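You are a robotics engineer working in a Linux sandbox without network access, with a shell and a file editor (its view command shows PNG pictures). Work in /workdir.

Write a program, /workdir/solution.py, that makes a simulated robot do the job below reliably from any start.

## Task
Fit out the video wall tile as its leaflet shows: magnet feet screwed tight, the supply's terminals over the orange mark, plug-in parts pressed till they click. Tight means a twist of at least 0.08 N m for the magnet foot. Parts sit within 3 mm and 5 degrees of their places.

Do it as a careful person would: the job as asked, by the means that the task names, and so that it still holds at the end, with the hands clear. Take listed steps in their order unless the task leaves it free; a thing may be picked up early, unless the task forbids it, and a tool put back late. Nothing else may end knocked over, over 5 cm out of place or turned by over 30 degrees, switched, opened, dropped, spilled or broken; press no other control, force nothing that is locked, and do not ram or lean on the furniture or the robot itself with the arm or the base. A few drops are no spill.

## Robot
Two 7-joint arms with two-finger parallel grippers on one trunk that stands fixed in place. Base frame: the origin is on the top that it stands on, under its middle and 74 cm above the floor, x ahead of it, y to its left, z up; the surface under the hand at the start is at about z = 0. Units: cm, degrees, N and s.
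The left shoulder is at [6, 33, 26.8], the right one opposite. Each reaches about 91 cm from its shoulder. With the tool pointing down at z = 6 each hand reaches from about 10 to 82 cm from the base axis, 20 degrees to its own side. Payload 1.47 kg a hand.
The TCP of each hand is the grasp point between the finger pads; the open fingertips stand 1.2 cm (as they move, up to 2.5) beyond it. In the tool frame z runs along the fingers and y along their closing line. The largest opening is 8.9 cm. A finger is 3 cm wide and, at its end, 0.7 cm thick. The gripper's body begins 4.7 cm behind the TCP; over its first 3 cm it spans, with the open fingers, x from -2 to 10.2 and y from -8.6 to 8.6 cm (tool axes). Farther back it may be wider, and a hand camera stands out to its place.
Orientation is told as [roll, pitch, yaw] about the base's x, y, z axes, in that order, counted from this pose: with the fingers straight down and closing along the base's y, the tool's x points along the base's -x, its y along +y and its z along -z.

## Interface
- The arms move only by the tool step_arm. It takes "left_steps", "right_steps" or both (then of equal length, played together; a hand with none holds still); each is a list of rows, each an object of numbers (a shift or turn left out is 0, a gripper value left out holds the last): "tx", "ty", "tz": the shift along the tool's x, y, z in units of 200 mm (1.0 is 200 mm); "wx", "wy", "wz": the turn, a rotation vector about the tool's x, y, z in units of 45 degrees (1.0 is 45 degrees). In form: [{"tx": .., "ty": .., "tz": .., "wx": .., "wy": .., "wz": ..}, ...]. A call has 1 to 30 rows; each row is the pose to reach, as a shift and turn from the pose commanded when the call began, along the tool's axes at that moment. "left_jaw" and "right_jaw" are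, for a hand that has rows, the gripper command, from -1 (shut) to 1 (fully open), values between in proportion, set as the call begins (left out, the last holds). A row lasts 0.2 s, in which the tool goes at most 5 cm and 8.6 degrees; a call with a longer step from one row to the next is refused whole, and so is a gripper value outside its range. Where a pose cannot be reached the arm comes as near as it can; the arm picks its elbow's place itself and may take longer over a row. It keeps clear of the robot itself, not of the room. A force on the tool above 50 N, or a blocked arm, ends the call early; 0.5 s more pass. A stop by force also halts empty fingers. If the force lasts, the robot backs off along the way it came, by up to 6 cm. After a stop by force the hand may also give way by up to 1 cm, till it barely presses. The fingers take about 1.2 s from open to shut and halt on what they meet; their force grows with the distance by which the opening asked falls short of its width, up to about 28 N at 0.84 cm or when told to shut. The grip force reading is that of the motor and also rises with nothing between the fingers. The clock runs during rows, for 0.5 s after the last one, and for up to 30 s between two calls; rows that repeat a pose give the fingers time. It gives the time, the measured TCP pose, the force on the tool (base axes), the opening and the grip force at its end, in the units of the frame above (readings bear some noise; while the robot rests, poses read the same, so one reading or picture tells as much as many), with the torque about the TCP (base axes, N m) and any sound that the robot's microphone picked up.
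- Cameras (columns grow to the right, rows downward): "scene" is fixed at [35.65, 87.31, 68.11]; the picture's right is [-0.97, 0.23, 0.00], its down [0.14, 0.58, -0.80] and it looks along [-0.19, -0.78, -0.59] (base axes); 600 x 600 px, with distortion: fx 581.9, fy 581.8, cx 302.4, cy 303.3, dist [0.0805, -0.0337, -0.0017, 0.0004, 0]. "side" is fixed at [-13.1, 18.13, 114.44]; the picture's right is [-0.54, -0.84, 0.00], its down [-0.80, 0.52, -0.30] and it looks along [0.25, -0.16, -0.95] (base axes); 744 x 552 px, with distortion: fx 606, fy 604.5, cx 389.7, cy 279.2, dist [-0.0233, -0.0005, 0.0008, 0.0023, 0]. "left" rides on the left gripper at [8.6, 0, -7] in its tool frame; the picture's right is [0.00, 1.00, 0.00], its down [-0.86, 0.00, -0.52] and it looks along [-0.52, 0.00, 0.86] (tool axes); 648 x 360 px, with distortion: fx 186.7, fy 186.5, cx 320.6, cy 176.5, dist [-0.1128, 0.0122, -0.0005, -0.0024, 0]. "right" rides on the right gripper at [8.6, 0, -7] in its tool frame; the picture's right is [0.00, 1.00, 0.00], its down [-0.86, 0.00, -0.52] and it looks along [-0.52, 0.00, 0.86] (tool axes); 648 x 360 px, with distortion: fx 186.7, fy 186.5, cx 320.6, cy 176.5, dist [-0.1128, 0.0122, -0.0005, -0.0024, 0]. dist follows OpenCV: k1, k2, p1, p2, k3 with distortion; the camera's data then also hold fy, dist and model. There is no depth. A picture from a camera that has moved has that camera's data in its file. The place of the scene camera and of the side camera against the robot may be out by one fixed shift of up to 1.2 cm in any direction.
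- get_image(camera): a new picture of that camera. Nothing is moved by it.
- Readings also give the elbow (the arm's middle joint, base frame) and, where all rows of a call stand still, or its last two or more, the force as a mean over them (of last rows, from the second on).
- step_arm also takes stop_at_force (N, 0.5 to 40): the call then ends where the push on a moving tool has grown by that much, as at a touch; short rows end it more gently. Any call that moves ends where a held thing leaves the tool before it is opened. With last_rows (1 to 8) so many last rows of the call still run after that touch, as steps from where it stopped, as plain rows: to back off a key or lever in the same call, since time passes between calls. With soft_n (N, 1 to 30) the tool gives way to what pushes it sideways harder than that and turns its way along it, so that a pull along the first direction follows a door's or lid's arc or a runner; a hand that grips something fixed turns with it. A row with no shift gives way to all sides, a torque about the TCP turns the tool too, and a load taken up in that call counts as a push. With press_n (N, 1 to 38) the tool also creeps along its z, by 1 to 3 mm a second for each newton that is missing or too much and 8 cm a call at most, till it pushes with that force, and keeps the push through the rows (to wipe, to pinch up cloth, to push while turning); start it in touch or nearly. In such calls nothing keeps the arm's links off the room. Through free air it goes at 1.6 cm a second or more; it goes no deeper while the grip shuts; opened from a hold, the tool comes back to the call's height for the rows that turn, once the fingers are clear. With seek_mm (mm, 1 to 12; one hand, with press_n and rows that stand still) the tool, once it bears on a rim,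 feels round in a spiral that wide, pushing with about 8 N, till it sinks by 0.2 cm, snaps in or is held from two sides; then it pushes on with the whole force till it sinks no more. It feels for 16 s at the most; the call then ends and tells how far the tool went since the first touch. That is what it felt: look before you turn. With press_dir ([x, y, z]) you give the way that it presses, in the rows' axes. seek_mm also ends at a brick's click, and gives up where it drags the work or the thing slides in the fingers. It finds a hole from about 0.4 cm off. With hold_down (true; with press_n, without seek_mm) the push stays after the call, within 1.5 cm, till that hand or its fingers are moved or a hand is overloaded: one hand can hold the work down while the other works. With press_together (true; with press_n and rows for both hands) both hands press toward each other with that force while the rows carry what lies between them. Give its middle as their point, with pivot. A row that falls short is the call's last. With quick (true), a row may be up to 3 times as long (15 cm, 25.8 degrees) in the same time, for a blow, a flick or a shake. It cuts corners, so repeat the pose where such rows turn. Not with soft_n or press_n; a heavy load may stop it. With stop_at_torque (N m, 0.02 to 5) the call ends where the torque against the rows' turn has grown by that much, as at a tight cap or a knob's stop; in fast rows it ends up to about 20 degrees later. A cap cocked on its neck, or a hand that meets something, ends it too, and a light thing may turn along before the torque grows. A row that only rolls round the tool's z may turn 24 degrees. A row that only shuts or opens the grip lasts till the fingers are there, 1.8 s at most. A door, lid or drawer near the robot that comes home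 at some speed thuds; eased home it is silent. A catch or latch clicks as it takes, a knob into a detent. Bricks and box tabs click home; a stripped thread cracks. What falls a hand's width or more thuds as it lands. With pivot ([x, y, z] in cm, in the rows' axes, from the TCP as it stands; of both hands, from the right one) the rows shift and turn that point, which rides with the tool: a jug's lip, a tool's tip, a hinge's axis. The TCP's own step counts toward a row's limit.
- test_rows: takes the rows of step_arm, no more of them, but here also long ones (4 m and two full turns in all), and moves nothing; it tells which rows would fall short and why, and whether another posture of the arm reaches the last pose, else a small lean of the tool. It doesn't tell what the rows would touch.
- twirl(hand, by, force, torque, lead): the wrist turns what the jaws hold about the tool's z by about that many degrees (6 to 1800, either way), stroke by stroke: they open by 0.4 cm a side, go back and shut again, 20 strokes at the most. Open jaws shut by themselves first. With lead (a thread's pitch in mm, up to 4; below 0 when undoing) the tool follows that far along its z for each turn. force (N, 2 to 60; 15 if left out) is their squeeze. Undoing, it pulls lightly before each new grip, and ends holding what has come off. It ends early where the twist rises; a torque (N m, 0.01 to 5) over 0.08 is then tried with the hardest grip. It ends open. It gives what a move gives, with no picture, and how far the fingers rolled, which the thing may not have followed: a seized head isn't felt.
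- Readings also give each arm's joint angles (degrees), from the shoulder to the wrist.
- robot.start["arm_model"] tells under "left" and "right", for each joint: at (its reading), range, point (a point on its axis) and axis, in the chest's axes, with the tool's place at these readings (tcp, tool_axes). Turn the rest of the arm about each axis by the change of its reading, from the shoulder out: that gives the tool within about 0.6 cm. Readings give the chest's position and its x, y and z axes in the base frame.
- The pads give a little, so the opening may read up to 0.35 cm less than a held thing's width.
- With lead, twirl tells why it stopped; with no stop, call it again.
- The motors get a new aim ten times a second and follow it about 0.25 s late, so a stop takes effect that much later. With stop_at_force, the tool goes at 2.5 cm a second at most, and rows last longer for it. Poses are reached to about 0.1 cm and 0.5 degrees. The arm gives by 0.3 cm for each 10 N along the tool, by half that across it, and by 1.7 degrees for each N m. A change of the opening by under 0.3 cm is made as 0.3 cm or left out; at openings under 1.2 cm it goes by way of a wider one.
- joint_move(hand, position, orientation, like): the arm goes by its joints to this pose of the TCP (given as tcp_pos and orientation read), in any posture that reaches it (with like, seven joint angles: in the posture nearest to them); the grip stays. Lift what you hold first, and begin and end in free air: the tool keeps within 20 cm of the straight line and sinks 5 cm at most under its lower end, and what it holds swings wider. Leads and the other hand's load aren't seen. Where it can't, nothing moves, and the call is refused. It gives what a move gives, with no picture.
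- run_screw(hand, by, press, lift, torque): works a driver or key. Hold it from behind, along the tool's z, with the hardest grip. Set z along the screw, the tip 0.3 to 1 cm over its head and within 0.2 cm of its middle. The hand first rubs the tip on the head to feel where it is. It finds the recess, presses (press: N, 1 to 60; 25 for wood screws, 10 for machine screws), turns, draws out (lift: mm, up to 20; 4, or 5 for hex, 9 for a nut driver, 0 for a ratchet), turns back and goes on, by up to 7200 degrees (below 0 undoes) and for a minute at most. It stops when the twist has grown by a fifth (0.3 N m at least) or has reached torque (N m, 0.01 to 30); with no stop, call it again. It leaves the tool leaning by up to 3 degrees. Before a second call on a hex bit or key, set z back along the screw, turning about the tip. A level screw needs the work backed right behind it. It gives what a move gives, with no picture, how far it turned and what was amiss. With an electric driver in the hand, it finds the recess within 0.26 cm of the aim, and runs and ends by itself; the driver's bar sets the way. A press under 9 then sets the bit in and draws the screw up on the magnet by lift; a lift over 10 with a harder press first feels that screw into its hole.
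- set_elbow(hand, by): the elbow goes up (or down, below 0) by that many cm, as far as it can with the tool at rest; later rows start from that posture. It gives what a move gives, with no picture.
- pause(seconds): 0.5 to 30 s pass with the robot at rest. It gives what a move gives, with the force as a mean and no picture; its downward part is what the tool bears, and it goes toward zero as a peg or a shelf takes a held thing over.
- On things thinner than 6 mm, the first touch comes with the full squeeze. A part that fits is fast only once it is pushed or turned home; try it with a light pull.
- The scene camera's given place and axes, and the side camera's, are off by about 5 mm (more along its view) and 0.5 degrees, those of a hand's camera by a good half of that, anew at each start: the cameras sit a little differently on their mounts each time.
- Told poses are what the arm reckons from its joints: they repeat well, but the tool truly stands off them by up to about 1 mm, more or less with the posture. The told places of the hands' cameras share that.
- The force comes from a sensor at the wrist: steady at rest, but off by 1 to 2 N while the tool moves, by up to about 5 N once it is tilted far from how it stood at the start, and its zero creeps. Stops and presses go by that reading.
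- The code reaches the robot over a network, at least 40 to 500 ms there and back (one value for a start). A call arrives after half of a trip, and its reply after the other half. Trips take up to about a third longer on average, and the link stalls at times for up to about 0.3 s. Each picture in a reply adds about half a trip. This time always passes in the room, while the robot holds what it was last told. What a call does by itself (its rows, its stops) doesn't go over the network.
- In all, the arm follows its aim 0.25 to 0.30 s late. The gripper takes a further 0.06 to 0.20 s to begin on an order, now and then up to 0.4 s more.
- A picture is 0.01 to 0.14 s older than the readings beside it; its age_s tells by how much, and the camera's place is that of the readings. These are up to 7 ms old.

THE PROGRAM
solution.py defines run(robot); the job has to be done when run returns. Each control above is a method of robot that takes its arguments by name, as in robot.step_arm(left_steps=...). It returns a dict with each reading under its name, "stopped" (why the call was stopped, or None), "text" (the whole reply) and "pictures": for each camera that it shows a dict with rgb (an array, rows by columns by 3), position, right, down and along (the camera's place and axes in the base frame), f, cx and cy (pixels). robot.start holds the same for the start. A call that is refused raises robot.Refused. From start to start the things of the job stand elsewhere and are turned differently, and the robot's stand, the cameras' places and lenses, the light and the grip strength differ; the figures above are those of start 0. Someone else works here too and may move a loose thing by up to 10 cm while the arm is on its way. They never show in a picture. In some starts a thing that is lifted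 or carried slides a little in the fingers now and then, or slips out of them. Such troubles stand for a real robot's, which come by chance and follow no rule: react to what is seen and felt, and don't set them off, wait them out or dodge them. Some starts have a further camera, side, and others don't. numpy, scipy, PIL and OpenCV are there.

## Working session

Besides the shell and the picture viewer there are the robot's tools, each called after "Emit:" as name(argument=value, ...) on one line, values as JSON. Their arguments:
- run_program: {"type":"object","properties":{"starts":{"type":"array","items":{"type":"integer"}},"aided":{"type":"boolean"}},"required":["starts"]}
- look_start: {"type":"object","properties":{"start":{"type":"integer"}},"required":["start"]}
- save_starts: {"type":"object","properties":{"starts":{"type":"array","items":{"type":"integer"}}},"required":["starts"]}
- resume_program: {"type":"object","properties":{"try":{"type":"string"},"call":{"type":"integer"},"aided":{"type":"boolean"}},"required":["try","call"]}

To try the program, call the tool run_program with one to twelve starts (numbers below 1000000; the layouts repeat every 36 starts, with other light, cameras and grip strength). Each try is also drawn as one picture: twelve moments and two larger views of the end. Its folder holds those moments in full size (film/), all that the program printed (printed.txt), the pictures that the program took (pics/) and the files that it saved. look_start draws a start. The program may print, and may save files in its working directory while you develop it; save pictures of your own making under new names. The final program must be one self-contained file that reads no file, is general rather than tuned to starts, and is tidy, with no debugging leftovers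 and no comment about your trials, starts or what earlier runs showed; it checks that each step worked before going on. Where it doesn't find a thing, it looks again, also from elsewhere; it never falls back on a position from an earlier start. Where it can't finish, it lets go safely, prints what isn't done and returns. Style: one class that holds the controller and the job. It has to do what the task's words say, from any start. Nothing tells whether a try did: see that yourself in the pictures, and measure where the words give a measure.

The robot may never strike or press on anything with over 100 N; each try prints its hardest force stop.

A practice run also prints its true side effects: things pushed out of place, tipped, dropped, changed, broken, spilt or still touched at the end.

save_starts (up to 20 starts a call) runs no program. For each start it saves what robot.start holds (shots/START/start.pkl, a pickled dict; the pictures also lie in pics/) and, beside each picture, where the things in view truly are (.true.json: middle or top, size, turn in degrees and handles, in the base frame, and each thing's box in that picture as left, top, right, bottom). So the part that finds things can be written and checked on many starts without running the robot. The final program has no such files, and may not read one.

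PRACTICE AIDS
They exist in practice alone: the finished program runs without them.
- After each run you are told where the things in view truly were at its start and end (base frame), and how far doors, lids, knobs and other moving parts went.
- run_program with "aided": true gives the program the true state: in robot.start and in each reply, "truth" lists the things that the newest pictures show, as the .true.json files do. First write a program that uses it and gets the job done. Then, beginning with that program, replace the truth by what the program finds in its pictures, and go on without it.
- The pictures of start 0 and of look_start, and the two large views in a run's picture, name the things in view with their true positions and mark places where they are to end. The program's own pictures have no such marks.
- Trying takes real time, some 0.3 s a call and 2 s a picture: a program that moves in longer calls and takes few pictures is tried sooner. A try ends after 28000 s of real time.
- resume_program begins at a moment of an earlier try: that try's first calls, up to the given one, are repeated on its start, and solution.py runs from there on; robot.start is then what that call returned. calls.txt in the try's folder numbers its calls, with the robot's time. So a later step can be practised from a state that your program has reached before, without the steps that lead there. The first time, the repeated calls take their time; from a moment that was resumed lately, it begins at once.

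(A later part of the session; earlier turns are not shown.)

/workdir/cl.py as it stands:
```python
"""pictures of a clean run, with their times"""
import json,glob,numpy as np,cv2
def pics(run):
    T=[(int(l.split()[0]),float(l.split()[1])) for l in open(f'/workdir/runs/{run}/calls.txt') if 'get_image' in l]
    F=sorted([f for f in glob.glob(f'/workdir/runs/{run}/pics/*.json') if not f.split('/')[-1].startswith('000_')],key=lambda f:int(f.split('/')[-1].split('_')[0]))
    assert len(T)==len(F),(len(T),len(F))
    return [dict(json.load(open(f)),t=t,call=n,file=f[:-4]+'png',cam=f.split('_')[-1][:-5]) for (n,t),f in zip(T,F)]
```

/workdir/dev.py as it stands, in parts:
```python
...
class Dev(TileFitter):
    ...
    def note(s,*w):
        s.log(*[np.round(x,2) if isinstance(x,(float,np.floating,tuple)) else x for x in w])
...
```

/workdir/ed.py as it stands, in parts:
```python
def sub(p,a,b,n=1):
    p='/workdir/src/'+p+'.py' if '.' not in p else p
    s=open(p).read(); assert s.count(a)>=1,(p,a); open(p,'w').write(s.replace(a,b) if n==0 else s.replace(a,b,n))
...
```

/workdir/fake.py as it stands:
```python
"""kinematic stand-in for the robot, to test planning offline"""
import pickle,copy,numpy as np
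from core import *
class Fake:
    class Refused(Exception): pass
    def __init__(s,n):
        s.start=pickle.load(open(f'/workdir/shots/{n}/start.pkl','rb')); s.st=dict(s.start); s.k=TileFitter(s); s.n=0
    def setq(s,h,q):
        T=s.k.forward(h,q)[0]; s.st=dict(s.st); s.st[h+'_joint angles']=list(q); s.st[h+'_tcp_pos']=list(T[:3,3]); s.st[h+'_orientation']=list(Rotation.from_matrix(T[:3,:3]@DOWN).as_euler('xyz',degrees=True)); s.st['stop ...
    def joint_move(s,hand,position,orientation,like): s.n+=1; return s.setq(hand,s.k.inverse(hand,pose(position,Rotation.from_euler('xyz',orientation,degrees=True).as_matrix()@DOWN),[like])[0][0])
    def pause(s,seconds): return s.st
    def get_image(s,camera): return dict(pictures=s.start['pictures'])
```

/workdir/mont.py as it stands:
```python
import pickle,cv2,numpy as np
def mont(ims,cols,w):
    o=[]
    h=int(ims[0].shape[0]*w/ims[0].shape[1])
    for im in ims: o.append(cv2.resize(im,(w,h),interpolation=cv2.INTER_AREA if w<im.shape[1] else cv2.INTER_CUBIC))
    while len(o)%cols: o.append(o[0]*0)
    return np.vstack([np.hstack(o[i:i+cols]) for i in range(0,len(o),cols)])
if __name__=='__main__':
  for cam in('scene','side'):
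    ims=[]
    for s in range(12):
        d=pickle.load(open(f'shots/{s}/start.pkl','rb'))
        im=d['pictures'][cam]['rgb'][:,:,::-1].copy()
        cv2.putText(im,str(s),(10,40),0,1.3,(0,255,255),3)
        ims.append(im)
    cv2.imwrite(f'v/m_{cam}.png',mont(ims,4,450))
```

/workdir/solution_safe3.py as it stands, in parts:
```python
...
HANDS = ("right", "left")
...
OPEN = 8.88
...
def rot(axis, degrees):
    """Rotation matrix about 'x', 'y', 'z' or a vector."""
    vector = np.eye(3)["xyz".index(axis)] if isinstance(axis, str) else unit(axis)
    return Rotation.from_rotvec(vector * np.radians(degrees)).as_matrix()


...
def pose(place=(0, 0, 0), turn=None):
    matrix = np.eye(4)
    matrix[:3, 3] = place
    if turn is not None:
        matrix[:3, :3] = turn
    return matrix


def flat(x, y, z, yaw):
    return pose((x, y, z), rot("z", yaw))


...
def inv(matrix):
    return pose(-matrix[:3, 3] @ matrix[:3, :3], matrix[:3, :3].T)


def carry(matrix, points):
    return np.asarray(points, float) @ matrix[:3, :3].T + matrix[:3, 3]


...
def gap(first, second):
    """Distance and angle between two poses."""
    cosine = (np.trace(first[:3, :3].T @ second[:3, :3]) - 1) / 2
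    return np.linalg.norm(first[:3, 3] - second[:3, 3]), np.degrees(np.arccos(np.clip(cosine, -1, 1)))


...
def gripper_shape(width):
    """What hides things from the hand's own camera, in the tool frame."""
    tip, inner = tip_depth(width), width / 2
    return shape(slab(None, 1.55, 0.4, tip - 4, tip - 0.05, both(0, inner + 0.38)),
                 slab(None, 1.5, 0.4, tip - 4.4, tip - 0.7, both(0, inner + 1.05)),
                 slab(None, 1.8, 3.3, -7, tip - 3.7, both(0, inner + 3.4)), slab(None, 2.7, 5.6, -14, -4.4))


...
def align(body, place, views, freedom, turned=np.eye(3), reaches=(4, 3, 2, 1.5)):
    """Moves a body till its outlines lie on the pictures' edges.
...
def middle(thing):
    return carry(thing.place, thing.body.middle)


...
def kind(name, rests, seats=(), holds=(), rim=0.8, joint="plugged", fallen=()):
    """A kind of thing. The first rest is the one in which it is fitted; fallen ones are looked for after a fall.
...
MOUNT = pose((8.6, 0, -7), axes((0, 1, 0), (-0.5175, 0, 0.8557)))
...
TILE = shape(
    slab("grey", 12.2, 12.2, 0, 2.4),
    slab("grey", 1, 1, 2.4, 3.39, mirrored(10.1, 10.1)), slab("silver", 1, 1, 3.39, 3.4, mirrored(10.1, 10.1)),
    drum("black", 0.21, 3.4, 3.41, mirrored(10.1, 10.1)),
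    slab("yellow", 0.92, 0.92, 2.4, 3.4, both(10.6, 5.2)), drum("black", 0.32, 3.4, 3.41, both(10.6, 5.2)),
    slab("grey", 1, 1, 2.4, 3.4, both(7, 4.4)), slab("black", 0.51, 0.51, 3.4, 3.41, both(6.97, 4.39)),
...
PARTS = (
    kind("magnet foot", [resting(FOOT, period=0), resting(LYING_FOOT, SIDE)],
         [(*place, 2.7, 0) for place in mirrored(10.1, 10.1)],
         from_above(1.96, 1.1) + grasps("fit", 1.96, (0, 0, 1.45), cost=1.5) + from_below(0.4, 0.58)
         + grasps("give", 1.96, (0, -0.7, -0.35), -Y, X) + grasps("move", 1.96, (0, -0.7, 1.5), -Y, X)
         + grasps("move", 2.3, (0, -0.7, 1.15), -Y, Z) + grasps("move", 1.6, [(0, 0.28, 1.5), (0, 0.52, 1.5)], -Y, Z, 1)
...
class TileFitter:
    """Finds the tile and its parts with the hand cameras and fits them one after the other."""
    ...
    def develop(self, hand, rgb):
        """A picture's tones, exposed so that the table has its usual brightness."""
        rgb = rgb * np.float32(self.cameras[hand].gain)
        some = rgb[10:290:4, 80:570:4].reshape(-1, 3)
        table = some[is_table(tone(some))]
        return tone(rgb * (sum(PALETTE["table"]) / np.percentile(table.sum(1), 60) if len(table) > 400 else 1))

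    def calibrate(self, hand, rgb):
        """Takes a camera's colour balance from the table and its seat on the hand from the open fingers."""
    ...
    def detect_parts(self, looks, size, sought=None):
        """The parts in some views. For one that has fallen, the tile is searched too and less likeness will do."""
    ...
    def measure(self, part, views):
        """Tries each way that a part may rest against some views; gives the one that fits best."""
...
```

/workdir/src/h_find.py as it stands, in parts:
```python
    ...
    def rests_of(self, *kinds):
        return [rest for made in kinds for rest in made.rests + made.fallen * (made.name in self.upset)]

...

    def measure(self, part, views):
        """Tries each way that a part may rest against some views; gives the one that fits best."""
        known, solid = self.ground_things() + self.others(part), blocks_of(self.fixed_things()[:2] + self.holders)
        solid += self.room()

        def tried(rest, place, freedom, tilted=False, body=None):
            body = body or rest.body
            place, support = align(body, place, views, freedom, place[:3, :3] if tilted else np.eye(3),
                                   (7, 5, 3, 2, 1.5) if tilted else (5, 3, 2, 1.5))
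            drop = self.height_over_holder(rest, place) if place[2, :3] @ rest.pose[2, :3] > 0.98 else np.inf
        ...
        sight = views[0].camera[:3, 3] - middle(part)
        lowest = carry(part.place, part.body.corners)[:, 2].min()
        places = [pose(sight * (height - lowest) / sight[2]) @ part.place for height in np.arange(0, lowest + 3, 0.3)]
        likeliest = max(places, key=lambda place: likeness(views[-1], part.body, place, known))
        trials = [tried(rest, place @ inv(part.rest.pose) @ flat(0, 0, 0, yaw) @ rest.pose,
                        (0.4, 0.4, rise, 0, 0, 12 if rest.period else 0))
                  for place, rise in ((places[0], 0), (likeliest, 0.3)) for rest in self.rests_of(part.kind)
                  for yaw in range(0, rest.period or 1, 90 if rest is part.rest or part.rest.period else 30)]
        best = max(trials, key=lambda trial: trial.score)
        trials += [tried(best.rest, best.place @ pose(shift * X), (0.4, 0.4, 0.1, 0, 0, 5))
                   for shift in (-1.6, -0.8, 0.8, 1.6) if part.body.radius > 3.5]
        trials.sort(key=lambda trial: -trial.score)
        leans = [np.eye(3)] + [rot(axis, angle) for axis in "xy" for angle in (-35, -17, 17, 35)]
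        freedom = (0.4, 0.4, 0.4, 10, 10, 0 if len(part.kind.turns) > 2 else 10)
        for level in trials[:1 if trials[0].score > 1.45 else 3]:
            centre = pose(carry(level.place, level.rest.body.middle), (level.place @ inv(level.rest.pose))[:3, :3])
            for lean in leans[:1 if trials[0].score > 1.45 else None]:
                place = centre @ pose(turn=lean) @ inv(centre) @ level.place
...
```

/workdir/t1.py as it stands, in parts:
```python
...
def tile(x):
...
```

```bash
cd /workdir; cat src/i_plan.py | sed -n 1,190p
```

```text
    # ------------------------------------------------------------------ planning

    def surroundings(self, point, part, within=16):
        """The blocks that a hand at work on a part near a point has to keep off."""
        things = self.ground_things() + self.others(part)
        return self.room() + [item for item in blocks_of(things) if box_distances(point, [item]) < within]

    def hand_gaps(self, tools, openings, blocks):
        """Gaps between the empty hand, at some poses and openings, and some blocks or the table."""
        gaps = np.zeros(len(tools))
        for opening in set(openings):
            balls, chosen = self.hand_spheres(None, opening), openings == opening
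            centres = balls[:, :3] @ tools[chosen, :3, :3].transpose(0, 2, 1) + tools[chosen, None, :3, 3]
            room = np.minimum(box_distances(centres, blocks), centres[..., 2] + 0.7) - balls[:, 3]
            gaps[chosen] = np.where((centres[..., 2] - balls[:, 3]).min(1) > 0, room.min(1), -1)
        return gaps

    def approaches(self, part, place, choices, hands=HANDS, besides=(), turns=None):
        """The ways to come down on a part at a place with some grasps, the best first. besides: things yet to come."""
        pairs = [(grasp, turn @ grasp.pose) for grasp in choices for turn in turns or part.kind.turns]
        pairs = [pair for pair in pairs if (place @ pair[1])[2, 2] < -0.65]
        if not pairs:
            return []
        tools, widths = place @ np.array([pair[1] for pair in pairs]), np.array([pair[0].width for pair in pairs])
        blocks, ways = self.surroundings(place[:3, 3], part) + blocks_of(besides), []
        tall = [item for item in self.room() if box_distances(place[:3, 3], [item]) < 20]
        shut = self.hand_gaps(tools, widths, blocks)
        worth = np.array([np.minimum.reduce(
            [shut, np.full(len(tools), 0.3 * play), self.hand_gaps(tools, widths + play, blocks)]
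            + [self.hand_gaps(tools @ pose((0, 0, -up)), widths + play, tall) for up in (2, 4, 6) if tall])
            for play in PLAY])
        free = np.flatnonzero(worth.max(0) > -0.02 * np.clip(self.setbacks - 1, 1, 9))
        missed = sum((np.linalg.norm(tools[free, :3, 3] - tool[:3, 3], axis=1) < 0.6)
                     & (np.abs(tools[free, :3, 1] @ tool[:3, 1]) > 0.95) for tool in self.misses)
        screwing = part.kind.joint == "screwed" and any(gap(place, self.tile @ seat)[0] < 1 for seat in part.kind.seats)
        for hand in hands if len(free) else ():
            low, reached = self.postures(hand, tools[free], LOW_FLIPS if screwing else FLIPS)
            high, also = self.inverse(hand, tools[free] @ HOVER, low)
            own, room = np.min([(self.best_clearance(hand, joints, 4), self.room_clearance(hand, joints, self.room(), 4))
                                for joints in (low, high)], axis=0)
            cost = (np.maximum(self.strain(low), self.strain(high)) + np.maximum(2.5 - room, 0) + 6 * (room < 0.3)
                    + (1 + 0.3 * self.setbacks) * np.maximum(2 - own, 0) ** 2
                    + np.interp(worth[:, free].max(0), (-0.2, 0, 0.45), (10, 2.7, 0))
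                    + np.degrees(np.arccos(-tools[free, 2, 2].clip(-1, 1))) / 15
                    + 4 * self.failures_near(hand, high) + 3 * missed)
            if screwing:
                # The wrist needs room to turn on, and has less where it is flipped over.
                cost += np.maximum(np.sign(self.arms[hand].axes[6, 2]) * low[:, 6], 0) / 80 + 4 * (np.abs(low[:, 4]) > 90)
            for row in np.flatnonzero(reached & also & (room > -0.2) & (own > -0.6) & (np.abs(high - low).max(1) < 35)):
                grasp, turned = pairs[free[row]]
                ways.append(Record(hand=hand, grasp=grasp, pose=turned, joints=high[row], cost=cost[row] + grasp.cost,
                                   opening=grasp.width + PLAY[worth[:, free[row]].argmax()]))
        return sorted(ways, key=lambda way: way.cost)

    def plan(self, part, aside=False):
        """How to take a part up, and how it is then fitted or where it is laid down first; or None."""
        def meant_to(*uses):
            return [grasp for grasp in part.kind.grasps if grasp.use in uses]

        def straight(place):
            plans = [Record(way=way, fit=fit, relay=None, cost=way.cost + fit.cost)
                     for way in self.approaches(part, place, meant_to("fit", "give"))[:60] for fit in fits
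                     if (fit.grasp is way.grasp and fit.hand == way.hand
                         or way.grasp.use == "give" and fit.hand != way.hand and not fit.grasp.cost)]
            return min(plans, key=lambda plan: plan.cost, default=Record(cost=np.inf))

        fits = list({(id(seat), way.hand, id(way.grasp)): way for seat in self.free_seats(part.kind) for way in
                     self.approaches(part, self.tile @ seat, meant_to("fit"))[::-1]}.values())
        best, least = straight(part.place), min((fit.cost for fit in fits), default=0)
        best.cost += np.inf if aside else 8 * part.tilted
        takes = self.approaches(part, part.place, meant_to("move", "give")) if best.cost > least + 4 else []
        takes = sorted({(way.hand, id(way.grasp)): way for way in takes[::-1]}.values(), key=lambda way: way.cost)[:12]
        # A foot topples when it is stood on the table, so it goes to its socket however it is held.
        topples = part.kind.joint == "screwed" and part.rest is not part.kind.rests[1] and part.rest.pose[2, 2] > 0
        for way, seat in itertools.product(takes[:8] * bool(topples), self.free_seats(part.kind)):
            for fit in self.approaches(part, self.tile @ seat, [way.grasp], [way.hand])[:1]:
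                if way.cost + fit.cost + 2 < best.cost:
                    best = Record(way=way, fit=fit, relay=None, cost=way.cost + fit.cost + 2)
        for place in self.free_places(part) if takes and not (topples and np.isfinite(best.cost)) else ():
            later = straight(place).cost
            for put in self.approaches(part, place, [way.grasp for way in takes]) if later < least + 3 else []:
                way = next((way for way in takes if way.hand == put.hand and way.grasp is put.grasp), None)
                if way and way.cost + put.cost + later + 2 < best.cost:
                    best = Record(way=way, relay=place, cost=way.cost + put.cost + later + 2)
            if best.cost < takes[0].cost + takes[0].grasp.cost + least + 4:
                break
        return best if np.isfinite(best.cost) else None

    def free_places(self, part):
        """Poses on the open table where a part may be laid down as it rests now, the handiest first."""
        points = np.array([(x, y, 0.0) for x in range(6, 62, 2) for y in range(-60, 50, 2)])
        turns = [flat(0, 0, 0, yaw) @ part.rest.pose for yaw in range(0, part.rest.period or 1, 45)]
        points = points[self.on_bench(points) & (carry(inv(self.tile), points)[:, 1] < 38)]
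        outlines = points[:, None, None] + np.array([carry(turn, part.kind.balls[:, :3]) for turn in turns]) * (1, 1, 0)
        things = self.ground_things() + self.others(part)
        reaches = np.array([np.linalg.norm(outlines - arm.points[0] * (1, 1, 0), axis=-1) for arm in self.arms.values()])
        room = np.minimum.reduce([box_distances(outlines + (0, 0, 0.3), self.room() + blocks_of(things)),
                                  reaches.min(0) - 10,
                                  np.linalg.norm(outlines, axis=-1) - 7]).min(-1) - part.kind.balls[0, 3]
        cost = np.where(room > 1, np.abs(reaches.mean(-1) - 42).sum(0) / 10 - np.minimum(room, 5), np.inf)
        for _ in range(8):
            best = cost.min(1).argmin()
            for turn in np.argsort(cost[best]):
                if np.isfinite(cost[best, turn]):
                    yield pose(points[best]) @ turns[turn]
            cost[np.linalg.norm(points - points[best], axis=1) < 8] = np.inf

    def shoves(self, part):
        """Ways to move a part with the shut fingertips to where it has more room: from behind, or dragged by its top."""
        centre, outline = middle(part), carry(part.place, part.body.points)
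        lowest, blocks = outline[:, 2].min(), self.surroundings(centre, part, 30)
        floor = next((level for level in (0, 2.4) if abs(lowest - level) < 0.35), lowest)
        outline[:, 2] += floor - lowest
        walls = [(to_box, half) for to_box, half in blocks
                 if inv(to_box)[2, 3] + np.abs(to_box[:3, 2]) @ half > floor + 0.3]
        posts = np.array([arm.points[0] for arm in self.arms.values()] + [np.zeros(3)])[:, :2]
        column, lengths = centre + np.outer(np.arange(2, 14, 2), Z), np.r_[0:8, 8:26:2]
        ring = [(*centre[:2], floor + 0.6) + rot("z", yaw) @ X * (part.body.radius + 1.5) for yaw in range(0, 360, 20)]

        def room(shift):
            """The gap round the part, and how open it lies to a hand from above and from the sides."""
            from_posts = np.linalg.norm((outline + shift)[:, None, :2] - posts, axis=-1).min()
            around = min(box_distances(outline + shift, walls).min(), from_posts - 6.5)
            above = min(around, box_distances(column + shift, walls).min() - 3, from_posts - 7.5, 4)
            return around, above + 5 * np.mean(box_distances(ring + shift, walls) > 0.3)

        options = []
        for yaw in range(0, 360, 30):
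            place = flat(*centre[:2], floor, yaw)
            shifts = np.outer(lengths, place[:3, 0])
            around, gains = np.array([room(shift) for shift in shifts]).T
            possible = (lengths > 0) & (np.minimum.accumulate(around) > min(around[0], 0) - 0.15)
            possible &= (floor > 2) | self.on_bench(centre + shifts + 4 * place[:3, 0])
            gains = 4 * np.tanh((gains - gains[0]) / 4) + 0.3 * np.minimum(lengths, 3) - 0.02 * lengths
            gains[~possible] = -np.inf
            own = carry(inv(place), outline)
            crest = own[own[:, 2] > own[:, 2].max() - 0.1].mean(0)
            tips = [tip for turn in PRODS for tip in prods(turn, own[:, 0].min(), crest)]
            ways = self.approaches(part, place, tips, turns=[np.eye(4)]) if gains.max() > -0.5 else []
            if ways:
                paths = np.array([pose(shift) @ place @ way.pose for way in ways for shift in shifts])
                gaps = self.hand_gaps(paths, np.zeros(len(paths)), blocks).reshape(len(ways), -1)
                worth = np.where(np.minimum.accumulate(gaps, axis=1) > -0.03, gains, -np.inf)
                costs = np.array([way.cost for way in ways]) - 4 * worth.max(1)
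                for rank in np.argsort(costs)[:min(12, np.isfinite(costs).sum())]:
                    way, row = ways[rank], worth[rank]
                    row[~self.can_sweep(way, paths.reshape(len(ways), -1, 4, 4)[rank])] = -np.inf
                    options.append(Record(way=way, place=place, shift=shifts[row.argmax()], cost=way.cost - 4 * row.max()))
        return sorted((option for option in options if option.cost < option.way.cost + 2), key=lambda option: option.cost)

    def can_sweep(self, way, tools):
        """For each of a row of poses, whether the shut hand gets that far."""
        joints, reached = self.inverse(way.hand, tools, [way.joints] * len(tools))
        own = self.best_clearance(way.hand, joints, 0)
        return np.logical_and.accumulate(reached & (own > min(own[0], 1.5) - 0.05)
                                         & (np.abs(joints - joints[0]).max(1) < 60))

    def meeting(self, giver, fit):
        """Postures in which one hand holds its part out and the other can take it as it is to be fitted."""
        part, taker = self.held[giver], OTHER[giver]
        takes = [part.in_hand @ turn @ fit.grasp.pose for turn in part.kind.turns]
        across = min(abs(take[1, 1]) for take in takes) + 0.05
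        takes = [take for take in takes if abs(take[1, 1]) < across]
        toward = 90 if giver == "right" else -90
        turns = [rot("z", toward + yaw) @ rot("y", -lean) @ DOWN @ rot("z", spin)
                 for yaw in range(-60, 61, 20) for lean in (30, 45, 60, 75, 90) for spin in range(0, 360, 90)]
        points = np.array(list(itertools.product((18, 24, 30, 38, 46), range(-24, 25, 8), (9, 12, 15))))
        over_tile = np.clip(17 - np.abs(carry(inv(self.tile), points)[:, :2]).max(1), 0, 4) / 3
        extras = over_tile + np.abs(points[:, 1]) / 40 + points[:, 2] / 4
        on_stud = 2 * (part.kind.joint == "screwed")
        pairs = [(pose(point, turn) @ pose(-part.in_hand[:3, 3]), take,
                  extra + on_stud * (turn[2] @ part.in_hand[:3, 2] > 0.6))
                 for turn in turns for take in takes
                 if (turn @ take[:3, 2])[2] < 0.1 for point, extra in zip(points, extras)]
        pairs = [pairs[index] for index in self.random.permutation(len(pairs))[:1500]]
        gives, takes, cost = (np.array(values) for values in zip(*pairs))
        giving, reached = self.postures(giver, gives)
        taking, also = self.postures(taker, gives @ takes @ STAND_OFF[0])
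        closed, near = self.inverse(taker, gives @ takes, taking)
        kept = np.flatnonzero(reached & also & near & (np.abs(closed - taking).max(1) < 25))
        width, blocks = fit.grasp.width + PLAY[0], self.obstacles()
        room = np.minimum.reduce([self.room_clearance(giver, giving[kept], blocks),
                                  self.clearance(taker, taking[kept], blocks, width, giving[kept]),
                                  self.robot_clearance(giver, giving[kept], None, taking[kept]),
                                  self.room_clearance(taker, closed[kept], blocks, width)])
        cost = (cost[kept] + self.strain(giving[kept]) + self.strain(taking[kept]) + self.strain(closed[kept])
                + np.maximum(3 - room, 0) + np.where(room > 1, 0, np.inf))
        return [Record(give=gives[kept[row]], take=takes[kept[row]], giving=giving[kept[row]], taking=taking[kept[row]],
                       cost=cost[row]) for row in np.argsort(cost)[:6] if np.isfinite(cost[row])]
```

```bash
cd /workdir; export OMP_NUM_THREADS=1 OPENBLAS_NUM_THREADS=1; cat > t101.py <<'E'
from vt import *
from fake import Fake
from cl import pics
def setup(run,n,tile):
    P=pics(run); k=TileFitter(Fake(n%36)); k.note=lambda *a:0
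    def tool(p): return pose(p['position'],Rotation.from_matrix(np.array([p['right'],p['down'],p['along']]).T).as_matrix())@inv(MOUNT)
    def rgb(p): return cv2.GaussianBlur(np.float32(cv2.imread(p['file'])[...,::-1]),(0,0),.5)
    for h in HANDS:
        Q=[p for p in P[2:] if p['cam']==h]; p=Q[0]
        k.cameras[h].optics=dict(focal=np.array([p['f'],p['fy']]),centre=np.array([p['cx'],p['cy']]),lens=p['dist'],size=np.array([648,360]))
        for p in Q[:8] if h=='left' else Q[:3]: k.calibrate(h,rgb(p))
    def view(i):
        p=P[i]; h=p['cam']; T=tool(p); v=Record(hand=h,tool=T,camera=T@k.cameras[h].mount,screens=[(gripper_shape(OPEN),T)],balls=np.zeros((0,4)),**k.cameras[h].optics)
        v.rgb=rgb(p); v.tones=k.develop(h,v.rgb); v.t=p['t']
        r=np.array(p['along'])-0.36*np.array(p['down']); c=np.array(p['position']); v.hit=c-r*(c[2]-1)/r[2]
        return v
    def at(*ts): return [view(int(np.argmin([abs(p['t']-t-.5) for p in P]))) for t in ts]
    k.tile,s=align(TILE,flat(*tile,0,0),[view(3)],(1,1,0,0,0,6),reaches=(8,6,4,3,2,1.5)); k.leaflet=k.tile@pose((15.9,0,0))
    return k,at
def fitted(k,kinds): k.fitted=[Record(kind=m,body=m.body,seat=s,place=k.tile@s) for m in kinds for s in m.seats]
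def case249():
    k,at=setup('087_start249',249,(36.5,1)); fitted(k,PARTS[:-1]); made=PARTS[-1]; k.upset=[made.name]
    E=[(2907,2912,2924),(2941,2947,2960),(3104,3109),(3119,3125),(3170,3176,3189),(3223,3229),(3244,3249),(3260,3265),(3277,3283),(3376,3382),(3393,3399,3411),(3439,3444),(3576,3582),(3595,3600),(3612,3617,3628),(3767,3772,3784),(3831,3836,3846),(3861,3866,3875),(4001,4007),(4018,4024,4036),(4049,4054,4065),(4207,4213,4225),(4450,4456,4467),(3138,3145),(3650,3656,3664),(4107,4112,4121)]
    return k,at,made,E
def case250():
    k,at=setup('087_start250',250,(36.5,-9)); fitted(k,PARTS[:1]); made=PARTS[1]; k.upset=[made.name]
    c=PARTS[3]; k.loose=[Record(kind=c,rest=c.rests[0],body=c.body,place=flat(40.4,-31.4,0,85),like=.9)]
    E=[(1094,1098),(1304,1309),(1538,1544),(1669,1674),(1681,1686),(1709,1714),(1899,1903),(1931,1936,1945),(2014,2019,2026),(1185,1189),(1553,1558),(1318,1324),(1585,1590)]
    return k,at,made,E
def episodes(case):
    k,at,made,E=case(); out=[]
    for ts in E:
        V=at(*ts); finds=[f for f in k.detect_parts([(V[0],V[0].hit)],30,made) if np.linalg.norm((middle(f)-V[0].hit)[:2])<13]
        mine=[f for f in finds if f.kind is made]
        print(ts,V[0].hit[:2],[(f.kind.name[-6:],middle(f),round(f.like,2)) for f in finds])
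        if mine:
            part=min(mine,key=lambda f:np.linalg.norm((middle(f)-V[0].hit)[:2])-4*f.like)
            t=time.time(); f=k.measure(part,V); print('    ->',round(f.score,2),f.tilted,carry(f.place,f.body.middle),f.place[:3,0],f.place[:3,2],round(time.time()-t,1))
if __name__=='__main__':
    episodes(case250); episodes(case249)
E
timeout 560 python3 t101.py
```

```text
(1094, 1098) [ 45.82 -23.64] [(' cover', array([ 40.57, -31.59,   1.5 ]), 0.63), ('ng pin', array([ 56.74, -22.57,   0.82]), 0.59), (' board', array([ 44.93, -27.16,   0.85]), 0.36)]
    -> 0.63 True [ 44.08 -28.53   4.27] [ 0.4   0.8  -0.45] [0.43 0.27 0.86] 3.8
(1304, 1309) [ 45.83 -23.82] [('ng pin', array([ 57.78, -22.46,   0.82]), 0.59), ('ng pin', array([ 39.96, -29.73,   0.62]), 0.57), ('ng pin', array([ 57.69, -25.78,   0.82]), 0.57), ('ng pin', array([ 46.27, -31.38,   1.45]), 0.57), ('ng pin', array([ 46.63, -29.65,   1.45]), 0.56), (' board', array([ 42.97, -29.78,   0.85]), 0.36)]
    -> 0.92 False [ 43.11 -30.53   3.77] [0.38 0.92 0.  ] [0. 0. 1.] 3.6
(1538, 1544) [ 45.83 -23.83] [('ng pin', array([ 57.77, -22.44,   0.82]), 0.59), ('ng pin', array([ 57.67, -25.78,   0.82]), 0.57), ('ng pin', array([ 46.24, -31.4 ,   1.45]), 0.57), ('ng pin', array([ 39.92, -29.75,   0.62]), 0.57), (' board', array([ 42.97, -29.8 ,   0.85]), 0.36)]
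    -> 0.92 False [ 43.1  -30.53   3.81] [0.38 0.92 0.  ] [0. 0. 1.] 3.8
(1669, 1674) [ 40.97 -35.55] [(' cover', array([ 40.33, -31.46,   1.5 ]), 0.67), (' board', array([ 40.91, -35.73,   0.85]), 0.41)]
    -> 0.91 False [ 41.5  -33.92   3.61] [0.41 0.91 0.  ] [0. 0. 1.] 2.6
(1681, 1686) [ 44.72 -27.72] [(' cover', array([ 40.49, -31.62,   1.5 ]), 0.63), (' board', array([ 44.41, -28.03,   0.85]), 0.37), (' board', array([ 41.42, -36.76,   0.85]), 0.36)]
    -> 0.72 True [ 43.44 -29.69   4.2 ] [ 0.39  0.92 -0.03] [-0.11  0.08  0.99] 4.1
(1709, 1714) [ 41.45 -36.74] [(' cover', array([ 40.32, -31.44,   1.5 ]), 0.7), (' board', array([ 40.75, -35.56,   0.85]), 0.41)]
    -> 0.95 False [ 41.53 -33.93   3.41] [0.42 0.91 0.  ] [0. 0. 1.] 3.6
(1899, 1903) [ 43.85 -24.94] [(' cover', array([ 40.46, -31.56,   1.5 ]), 0.65), (' board', array([ 40.68, -36.54,   0.85]), 0.47), (' board', array([ 44.94, -27.87,   0.85]), 0.36)]
    -> 0.78 True [ 43.36 -29.74   4.17] [0.38 0.86 0.34] [-0.12 -0.32  0.94] 5.1
(1931, 1936, 1945) [ 41.43 -35.73] [(' cover', array([ 40.34, -31.54,   1.5 ]), 0.65), (' board', array([ 45.02, -26.86,   0.85]), 0.43), (' board', array([ 40.75, -35.96,   0.85]), 0.39)]
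    -> 0.87 True [ 41.51 -33.99   3.67] [0.4  0.92 0.05] [ 0.1  -0.1   0.99] 4.5
(2014, 2019, 2026) [ 45.52 -33.09] [(' cover', array([ 40.47, -32.82,   1.5 ]), 0.64)]
(1185, 1189) [1.37 3.46] [(' board', array([0.58, 3.21, 0.85]), 0.44)]
    -> 0.5 False [0.27 3.27 0.85] [0.99 0.13 0.  ] [0. 0. 1.] 2.2
(1553, 1558) [ 20.53 -46.45] [('outlet', array([ 26.18, -40.16,   1.4 ]), 0.9), ('supply', array([ 16.69, -47.32,   1.45]), 0.84)]
(1318, 1324) [25.07  4.17] [('e lock', array([18.29, -0.48,  0.8 ]), 0.88), (' board', array([29.08, 11.1 ,  0.85]), 0.35)]
    -> 0.5 False [28.96 11.29  0.85] [-0.99  0.12  0.  ] [0. 0. 1.] 3.0
(1585, 1590) [35.16 18.89] [('ng pin', array([35.5 , 16.49,  0.62]), 0.95)]
(2907, 2912, 2924) [32.75 -4.73] []
(2941, 2947, 2960) [34.19 -5.23] []
(3104, 3109) [ 33.85 -20.18] [('handle', array([ 33.23, -11.51,   2.59]), 0.59)]
    -> 0.86 True [ 34.63 -11.72   3.71] [0.06 1.   0.05] [ 0.08 -0.05  1.  ] 5.0
(3119, 3125) [33.91 -6.43] [('handle', array([33.43, -9.3 ,  5.38]), 0.47)]
    -> 0.63 False [34.75 -9.71  2.3 ] [0.04 1.   0.  ] [0. 0. 1.] 5.6
(3170, 3176, 3189) [33.56 -9.05] [('handle', array([ 34.7 , -10.1 ,   4.49]), 0.57), ('handle', array([ 33.61, -10.69,   3.1 ]), 0.55)]
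    -> 0.78 False [ 34.86 -10.44   3.14] [0.18 0.98 0.  ] [0. 0. 1.] 8.4
(3223, 3229) [ 31.61 -10.45] [('handle', array([ 33.72, -10.32,   3.1 ]), 0.56), ('handle', array([34.55, -9.05,  6.76]), 0.44)]
    -> 0.43 True [ 36.86 -10.47   2.42] [-0.99  0.11  0.06] [ 0.02 -0.31  0.95] 7.0
(3244, 3249) [ 33.73 -19.88] [('handle', array([ 33.55, -11.22,   1.97]), 0.77)]
    -> 0.86 False [35.05 -9.31  2.12] [0.12 0.99 0.  ] [0. 0. 1.] 6.9
(3260, 3265) [ 33.52 -11.26] [('handle', array([34.83, -9.59,  4.48]), 0.57), ('handle', array([ 33.43, -10.23,   3.1 ]), 0.53)]
    -> 0.76 False [ 34.89 -10.33   2.08] [0.12 0.99 0.  ] [0. 0. 1.] 6.6
(3277, 3283) [ 34.75 -10.04] [('handle', array([ 33.39, -10.19,   3.1 ]), 0.52)]
    -> 0.67 False [ 34.8  -10.12   2.2 ] [0.07 1.   0.  ] [0. 0. 1.] 5.9
(3376, 3382) [ 33.7  -11.63] [('handle', array([ 34.91, -12.01,   3.08]), 0.58), ('handle', array([ 34.73, -10.22,   6.76]), 0.57), ('handle', array([ 33.21, -11.41,   3.7 ]), 0.54)]
    -> 0.35 True [ 35.43 -11.34   4.51] [-0.85 -0.05  0.52] [0.52 0.09 0.85] 6.6
(3393, 3399, 3411) [ 35.02 -11.92] [('handle', array([ 33.38, -10.88,   3.7 ]), 0.61), ('handle', array([34.96, -4.5 ,  4.03]), 0.34)]
    -> 0.88 True [34.87 -9.19  4.34] [0.04 0.8  0.59] [-0.06 -0.59  0.8 ] 10.3
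(3439, 3444) [ 30.45 -13.65] [('handle', array([ 33.98, -11.45,   1.7 ]), 0.65), ('handle', array([ 33.28, -11.48,   3.2 ]), 0.57), ('handle', array([ 30.52, -13.71,   0.7 ]), 0.36)]
    -> 0.67 True [ 30.18 -14.07   2.01] [ 1.   -0.06  0.01] [-0.04 -0.8  -0.6 ] 4.5
(3576, 3582) [ 31.66 -10.41] [('handle', array([ 33.7 , -10.32,   3.1 ]), 0.56)]
    -> 0.68 True [ 34.85 -10.93   3.84] [0.15 0.93 0.34] [-0.21 -0.31  0.93] 5.0
(3595, 3600) [ 31.05 -12.11] [('handle', array([ 34.18, -10.98,   1.7 ]), 0.7), ('handle', array([ 34.17, -10.77,   5.09]), 0.55)]
    -> 0.71 True [ 35.06 -10.32   4.19] [0.18 0.92 0.36] [-0.32 -0.29  0.9 ] 4.4
(3612, 3617, 3628) [ 34.54 -10.36] [('handle', array([ 34.71, -11.42,   3.08]), 0.57), ('handle', array([ 33.37, -10.3 ,   3.1 ]), 0.53)]
    -> 0.59 True [34.68 -9.84  4.46] [0.02 0.91 0.41] [ 0.03 -0.41  0.91] 7.0
(3767, 3772, 3784) [36.45 -8.32] [('handle', array([ 33.35, -10.56,   3.1 ]), 0.53), ('handle', array([34.97, -9.35,  6.77]), 0.51)]
    -> 0.95 False [ 34.63 -10.32   2.53] [0.01 1.   0.  ] [0. 0. 1.] 8.8
(3831, 3836, 3846) [ 33.04 -10.23] [('handle', array([ 34.83, -11.28,   5.08]), 0.58), ('handle', array([ 30.14, -14.08,   0.7 ]), 0.36)]
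    -> 0.33 True [ 35.05 -11.4    4.4 ] [-0.81  0.16  0.56] [0.57 0.05 0.82] 7.5
(3861, 3866, 3875) [34.83 -9.92] [('handle', array([ 34.85, -11.21,   3.09]), 0.58), ('handle', array([ 33.4 , -10.64,   3.1 ]), 0.53)]
    -> 1.48 True [ 33.28 -12.05   3.71] [0.04 0.77 0.63] [ 1.   -0.05  0.  ] 6.3
(4001, 4007) [ 35.15 -15.79] [('handle', array([ 33.18, -11.2 ,   2.34]), 0.65), ('handle', array([ 34.71, -11.25,   6.13]), 0.6), ('handle', array([ 30.16, -14.05,   0.7 ]), 0.38)]
    -> 1.11 True [ 34.63 -11.17   2.89] [0.04 0.74 0.67] [ 0.04 -0.67  0.74] 5.8
(4018, 4024, 4036) [ 33.02 -11.16] [('handle', array([ 34.92, -10.1 ,   4.48]), 0.59), ('handle', array([ 33.19, -10.61,   3.1 ]), 0.53)]
    -> 0.75 True [ 33.16 -10.7    4.34] [-0.05  0.96  0.28] [1.   0.04 0.02] 9.2
(4049, 4054, 4065) [34.53 -9.95] [('handle', array([ 34.63, -11.46,   3.09]), 0.59), ('handle', array([ 33.29, -10.35,   3.1 ]), 0.53)]
    -> 0.37 True [ 33.79 -11.6    1.95] [-1.   -0.02  0.01] [0.01 0.39 0.92] 9.6
(4207, 4213, 4225) [33.47 -9.21] [('handle', array([ 33.61, -10.19,   3.1 ]), 0.54), ('handle', array([34.6 , -8.59,  6.77]), 0.5)]
    -> 0.61 False [35.03 -9.78  3.1 ] [0.21 0.98 0.  ] [0. 0. 1.] 10.2
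(4450, 4456, 4467) [ 33.11 -11.16] [('handle', array([ 34.88, -11.67,   3.09]), 0.58), ('handle', array([ 33.22, -10.63,   3.1 ]), 0.54)]
    -> 0.79 True [ 34.51 -10.32   3.45] [-0.04  0.97  0.24] [ 0.15 -0.23  0.96] 6.9
(3138, 3145) [31.76 47.21] [('handle', array([30.63, 47.71,  2.09]), 0.51), ('handle', array([29.1 , 35.21,  2.08]), 0.35)]
    -> 0.64 False [32.04 48.01  2.09] [1.   0.07 0.  ] [0. 0. 1.] 1.9
(3650, 3656, 3664) [29.88 47.17] [('handle', array([31.  , 47.7 ,  2.08]), 0.52), ('handle', array([27.99, 35.17,  2.09]), 0.37)]
    -> 0.61 False [31.24 47.83  2.08] [1.   0.03 0.  ] [0. 0. 1.] 3.0
(4107, 4112, 4121) [31.45 48.04] [('handle', array([31.25, 47.75,  2.08]), 0.53)]
    -> 0.59 False [31.16 47.93  2.08] [1.   0.02 0.  ] [0. 0. 1.] 3.3
```

```bash
cd /workdir; export OMP_NUM_THREADS=1 OPENBLAS_NUM_THREADS=1; rm -rf src_bak13; cp -r src src_bak13; cat ed.py; python3 - <<'E'
s=open('/workdir/src/h_find.py').read()
old='''    def measure(self, part, views):
'''
new='''    def neighbours(self, trial):
        """Poses next to one that a long part was tried in: slid, tipped about an end, or rolled onto another side."""
        body, made = trial.body, trial.rest.kind
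        frame = pose(carry(trial.place, body.middle), (trial.place @ inv(trial.rest.pose))[:3, :3])
        slides = [pose(share * body.radius * X) for share in (-0.6, -0.3, 0.3, 0.6)]
        tips = [pose(end) @ pose(turn=rot("y", angle)) @ pose(-end)
                for end in np.outer((-0.8, 0.8), body.radius * X) for angle in (-35, -17, 17, 35)]
        for move in slides + tips:
            yield trial.rest, frame @ move @ inv(frame) @ trial.place
        for rest in self.rests_of(made):
            for yaw in range(0, rest.period, 180):
                turn = rot("z", yaw) @ rest.pose[:3, :3]
                yield rest, frame @ pose(-turn @ body.middle, turn)

    def measure(self, part, views):
'''
assert s.count(old)==1; s=s.replace(old,new)
old='''        best = max(trials, key=lambda trial: trial.score)
        self.note("measured"'''
new='''        explored = []
        while len(part.kind.turns) <= 2 and part.kind.name in self.upset and len(explored) < 6:
            trials.sort(key=lambda trial: -trial.score)
            fresh = [trial for trial in trials if all(np.greater(gap(trial.place, old.place), (0.6, 8)).any()
                                                      for old in explored)]
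            if trials[0].score > 1.3 or not fresh:
                break
            explored.append(fresh[0])
            trials += [tried(rest, place, freedom, True) for rest, place in self.neighbours(fresh[0])]
        best = max(trials, key=lambda trial: trial.score)
        self.note("measured"'''
assert s.count(old)==1; s=s.replace(old,new)
open('/workdir/src/h_find.py','w').write(s)
E
sed -i 's/print(ts,V\[0\].hit\[:2\],.*$/print(ts,end=" ")/' t101.py; timeout 570 python3 t101.py
```

```text
def sub(p,a,b,n=1):
    p='/workdir/src/'+p+'.py' if '.' not in p else p
    s=open(p).read(); assert s.count(a)>=1,(p,a); open(p,'w').write(s.replace(a,b) if n==0 else s.replace(a,b,n))
def cut(p,a,b,new):
    p='/workdir/src/'+p+'.py' if '.' not in p else p
    s=open(p).read(); i=s.index(a); j=s.index(b,i) if b else len(s); open(p,'w').write(s[:i]+new+s[j:])
(1094, 1098)     -> 1.17 True [ 42.38 -32.22   3.4 ] [0.4  0.91 0.06] [ 0.01 -0.07  1.  ] 12.3
(1304, 1309)     -> 1.16 True [ 42.38 -32.     3.5 ] [0.42 0.9  0.12] [-0.03 -0.12  0.99] 6.9
(1538, 1544)     -> 1.17 True [ 42.38 -32.05   3.61] [0.41 0.9  0.11] [-0.03 -0.1   0.99] 6.5
(1669, 1674)     -> 1.13 True [ 42.31 -32.05   3.67] [0.41 0.91 0.08] [ 0.02 -0.09  1.  ] 7.0
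(1681, 1686)     -> 1.28 True [ 42.35 -32.07   3.65] [0.41 0.91 0.07] [ 0.01 -0.07  1.  ] 7.7
(1709, 1714)     -> 1.16 True [ 42.32 -32.06   3.71] [0.41 0.91 0.07] [ 0.09 -0.11  0.99] 6.6
(1899, 1903)     -> 1.3 True [ 42.28 -32.13   3.57] [0.41 0.91 0.07] [ 0.04 -0.09  0.99] 8.2
(1931, 1936, 1945)     -> 1.15 True [ 42.38 -32.12   3.65] [0.41 0.91 0.09] [-0.02 -0.09  1.  ] 11.3
(2014, 2019, 2026) (1185, 1189)     -> 0.5 False [0.27 3.27 0.85] [0.99 0.13 0.  ] [0. 0. 1.] 5.4
(1553, 1558) (1318, 1324)     -> 0.5 False [28.96 11.29  0.85] [-0.99  0.12  0.  ] [0. 0. 1.] 7.7
(1585, 1590) (2907, 2912, 2924) (2941, 2947, 2960) (3104, 3109)     -> 1.02 True [34.47 -8.92  4.66] [0.03 0.76 0.65] [ 0.22 -0.64  0.74] 12.4
(3119, 3125)     -> 0.63 False [34.75 -9.71  2.3 ] [0.04 1.   0.  ] [0. 0. 1.] 14.8
(3170, 3176, 3189)     -> 0.87 True [35.06 -9.23  4.24] [0.07 0.83 0.55] [-0.15 -0.54  0.83] 18.8
(3223, 3229)     -> 0.55 True [35.7  -9.88  4.35] [ 0.97 -0.04 -0.24] [-0.09 -0.98 -0.19] 12.5
(3244, 3249)     -> 1.07 True [35.12 -9.    4.65] [0.04 0.83 0.56] [-0.2  -0.54  0.82] 11.5
(3260, 3265)     -> 0.76 False [ 34.89 -10.33   2.08] [0.12 0.99 0.  ] [0. 0. 1.] 12.6
(3277, 3283)     -> 0.72 True [ 34.72 -11.89   1.83] [0.03 0.66 0.75] [-0.06 -0.75  0.66] 11.5
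(3376, 3382)     -> 0.6 True [ 39.02 -10.89   3.98] [ 0.97 -0.   -0.26] [-0.01 -1.   -0.04] 11.7
(3393, 3399, 3411)     -> 0.88 True [34.87 -9.19  4.34] [0.04 0.8  0.59] [-0.06 -0.59  0.8 ] 16.4
(3439, 3444)     -> 0.67 True [ 30.18 -14.07   2.01] [ 1.   -0.06  0.01] [-0.04 -0.8  -0.6 ] 9.9
(3576, 3582)     -> 0.71 True [ 35.33 -10.22   2.49] [ 0.27  0.96 -0.06] [-0.11  0.09  0.99] 11.2
(3595, 3600)     -> 0.75 True [ 35.25 -10.28   4.08] [0.17 0.9  0.4 ] [-0.39 -0.32  0.87] 10.8
(3612, 3617, 3628)     -> 0.65 True [ 35.24 -12.97   4.74] [0.03 0.79 0.61] [-0.37  0.58 -0.73] 15.9
(3767, 3772, 3784)     -> 0.95 False [ 34.63 -10.32   2.53] [0.01 1.   0.  ] [0. 0. 1.] 16.0
(3831, 3836, 3846)     -> 0.5 True [ 34.68 -10.59   5.11] [ 0.37 -0.03 -0.93] [-0.23 -0.97 -0.06] 16.3
(3861, 3866, 3875)     -> 1.48 True [ 33.28 -12.05   3.71] [0.04 0.77 0.63] [ 1.   -0.05  0.  ] 5.5
(4001, 4007)     -> 1.15 True [ 34.76 -12.77   5.14] [0.02 0.76 0.65] [-0.07  0.65 -0.76] 11.6
(4018, 4024, 4036)     -> 1.4 True [ 33.23 -11.9    3.99] [0.04 0.77 0.64] [ 1.   -0.02 -0.03] 8.2
(4049, 4054, 4065)     -> 0.54 True [36.79 -9.5   4.86] [-0.84  0.21  0.49] [ 0.5  -0.02  0.86] 17.3
(4207, 4213, 4225)     -> 0.61 False [35.03 -9.78  3.1 ] [0.21 0.98 0.  ] [0. 0. 1.] 17.0
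(4450, 4456, 4467)     -> 0.91 True [34.54 -9.87  4.12] [-0.03  0.9   0.43] [ 0.15 -0.42  0.9 ] 17.4
(3138, 3145)     -> 0.64 False [32.04 48.01  2.09] [1.   0.07 0.  ] [0. 0. 1.] 5.1
(3650, 3656, 3664)     -> 0.61 False [31.24 47.83  2.08] [1.   0.03 0.  ] [0. 0. 1.] 7.1
(4107, 4112, 4121)     -> 0.59 False [31.16 47.93  2.08] [1.   0.02 0.  ] [0. 0. 1.] 7.2
```

```bash
cd /workdir; export OMP_NUM_THREADS=1 OPENBLAS_NUM_THREADS=1; sed -n '/^def prisms/,/^def around/p' src/b_vision.py
```

```text
def prisms(colour, outline, low, high, taper, at):
    """Convex solids: an outline drawn up from low to high at each of some places."""
    return [(colour, np.c_[outline + place, np.full(len(outline), low)],
             np.c_[outline * taper + place, np.full(len(outline), high)]) for place in np.reshape(at, (-1, 2))]


def slab(colour, half_x, half_y, low, high, at=(0, 0)):
    return prisms(colour, np.array([(1, 1), (-1, 1), (-1, -1), (1, -1)]) * (half_x, half_y), low, high, 1, at)


def drum(colour, radius, low, high, at=(0, 0), taper=1.0):
    angles = np.linspace(0, 2 * np.pi, 24 if radius > 0.5 else 12, endpoint=False)
    return prisms(colour, np.c_[np.cos(angles), np.sin(angles)] * radius * 1.005, low, high, taper, at)


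def mirrored(x, y):
    return sorted({(x, y), (-x, y), (x, -y), (-x, -y)})


def both(x, y):
    return (x, y), (x, -y)


def shape(*groups, spacing=0.3):
    """Faces and edge samples of a thing made of convex solids. Solids without a colour only hide others."""
    solids = [solid for group in groups for solid in group]
    normals, offsets, starts, samples = [], [], [], []
    for index, (colour, lower, upper) in enumerate(solids):
        first, count = len(normals), len(lower)
        sides = unit(np.cross(np.roll(lower, -1, 0) - lower, upper - lower))
        normals += [*sides, (0, 0, -1), (0, 0, 1)]
        offsets += [*(sides * lower).sum(1), -lower[0, 2], upper[0, 2]]
        starts.append(first)
        for side in range(count if colour else 0):
            for start, end, face in ((lower[side], lower[(side + 1) % count], count),
                                     (upper[side], upper[(side + 1) % count], count + 1),
                                     (lower[side], upper[side], (side - 1) % count)):
                pieces = int(np.ceil(np.linalg.norm(end - start) / spacing - 0.2))
                samples += [(*(start + (end - start) * (piece + 0.5) / pieces), *(end - start) / pieces,
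                             index, first + side, first + face) for piece in range(pieces)]
    samples, corners = np.reshape(samples, (-1, 9)), np.vstack([np.vstack(solid[1:]) for solid in solids])
    boxes = [(lower.min(0), upper.max(0)) for _, lower, upper in solids if upper[0, 2] > lower[0, 2] + 0.05]
    low, high = max(boxes, key=lambda box: np.prod(box[1] - box[0]))
    core = low + (high - low) * np.array(list(itertools.product((0.25, 0.75), repeat=3)))
    return Record(normals=np.float32(normals), offsets=np.float32(offsets), starts=starts, corners=corners,
                  points=samples[:, :3], tangents=samples[:, 3:6], owners=samples[:, 6].astype(int),
                  faces=samples[:, 7:].astype(int), middle=(corners.min(0) + corners.max(0)) / 2,
                  radius=np.linalg.norm(np.ptp(corners, axis=0)) / 2, boxes=boxes, core=core,
                  tones=np.array([TONES.get(solid[0], (np.nan,) * 3) for solid in solids] + [(np.nan,) * 3]))


def around(body, point, radius):
```

```bash
cd /workdir; export OMP_NUM_THREADS=1 OPENBLAS_NUM_THREADS=1; python3 - <<'E'
from ed import *
sub('h_find','''        body, made = trial.body, trial.rest.kind
        frame = pose(carry(trial.place, body.middle), (trial.place @ inv(trial.rest.pose))[:3, :3])
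''','''        body, centre = trial.body, trial.body.core.mean(0)
        frame = pose(carry(trial.place, centre), (trial.place @ inv(trial.rest.pose))[:3, :3])
''')
sub('h_find','self.rests_of(made):\n            for yaw in range(0, rest.period, 180):','self.rests_of(trial.rest.kind):\n            for yaw in range(0, rest.period, 180):')
sub('h_find','frame @ pose(-turn @ body.middle, turn)','frame @ pose(-turn @ centre, turn)')
E
timeout 570 python3 -c "
from t101 import *
episodes(case249)"
```

```text
(2907, 2912, 2924) (2941, 2947, 2960) (3104, 3109)     -> 1.46 True [ 33.34 -12.14   4.18] [0.03 0.76 0.65] [ 0.99  0.08 -0.15] 6.6
(3119, 3125)     -> 1.57 True [ 33.28 -12.01   3.93] [0.04 0.75 0.66] [ 1.   -0.07  0.03] 10.6
(3170, 3176, 3189)     -> 1.43 True [ 33.24 -12.11   3.95] [0.03 0.76 0.65] [ 1.   -0.04 -0.  ] 13.8
(3223, 3229)     -> 0.68 True [ 38.92 -12.39   2.82] [-0.98  0.03  0.22] [0.16 0.8  0.58] 11.7
(3244, 3249)     -> 1.3 True [ 33.32 -11.72   3.88] [0.04 0.8  0.6 ] [ 0.98 -0.16  0.15] 9.3
(3260, 3265)     -> 0.76 False [ 34.89 -10.33   2.08] [0.12 0.99 0.  ] [0. 0. 1.] 12.7
(3277, 3283)     -> 0.67 False [ 34.8  -10.12   2.2 ] [0.07 1.   0.  ] [0. 0. 1.] 11.6
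(3376, 3382)     -> 0.5 True [36.9  -9.67  5.21] [ 0.86  0.09 -0.5 ] [ 0.1  -0.99 -0.01] 11.8
(3393, 3399, 3411)     -> 1.4 True [ 33.26 -12.02   3.89] [0.04 0.77 0.64] [ 1.   -0.02 -0.03] 9.6
(3439, 3444)     -> 0.67 True [ 30.18 -14.07   2.01] [ 1.   -0.06  0.01] [-0.04 -0.8  -0.6 ] 10.1
(3576, 3582)     -> 0.83 True [ 36.09 -12.15   3.74] [-0.04 -0.75 -0.66] [-1.    0.06 -0.01] 11.4
(3595, 3600)     -> 0.88 True [ 33.83 -12.55   4.59] [-0.01 -0.75 -0.66] [ 0.65  0.5  -0.58] 11.6
(3612, 3617, 3628)     -> 1.51 True [ 33.28 -11.91   3.93] [0.03 0.76 0.65] [ 1.   -0.06  0.02] 14.6
(3767, 3772, 3784)     -> 1.36 True [ 33.23 -12.11   4.03] [0.03 0.76 0.65] [ 1.   -0.01 -0.04] 16.2
(3831, 3836, 3846)     -> 0.57 True [ 35.88 -10.1    3.98] [ 0.66 -0.17 -0.73] [-0.25 -0.97 -0.  ] 17.0
(3861, 3866, 3875)     -> 1.48 True [ 33.28 -12.05   3.71] [0.04 0.77 0.63] [ 1.   -0.05  0.  ] 5.5
(4001, 4007)     -> 1.52 True [ 33.26 -11.99   3.94] [0.03 0.75 0.66] [ 1.   -0.05  0.  ] 5.5
(4018, 4024, 4036)     -> 1.4 True [ 33.23 -11.9    3.99] [0.04 0.77 0.64] [ 1.   -0.02 -0.03] 7.8
(4049, 4054, 4065)     -> 0.59 True [34.13 -8.6   4.98] [-0.97  0.17  0.15] [ 0.12 -0.18  0.98] 16.7
(4207, 4213, 4225)     -> 1.48 True [ 33.19 -11.85   3.93] [0.04 0.76 0.65] [ 1.   -0.03 -0.03] 17.2
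(4450, 4456, 4467)     -> 1.32 True [ 33.25 -11.95   4.07] [0.03 0.79 0.61] [ 1.   -0.02 -0.03] 17.3
(3138, 3145)     -> 0.64 False [32.04 48.01  2.09] [1.   0.07 0.  ] [0. 0. 1.] 5.1
(3650, 3656, 3664)     -> 0.61 False [31.24 47.83  2.08] [1.   0.03 0.  ] [0. 0. 1.] 7.4
(4107, 4112, 4121)     -> 0.59 False [31.16 47.93  2.08] [1.   0.02 0.  ] [0. 0. 1.] 7.4
```

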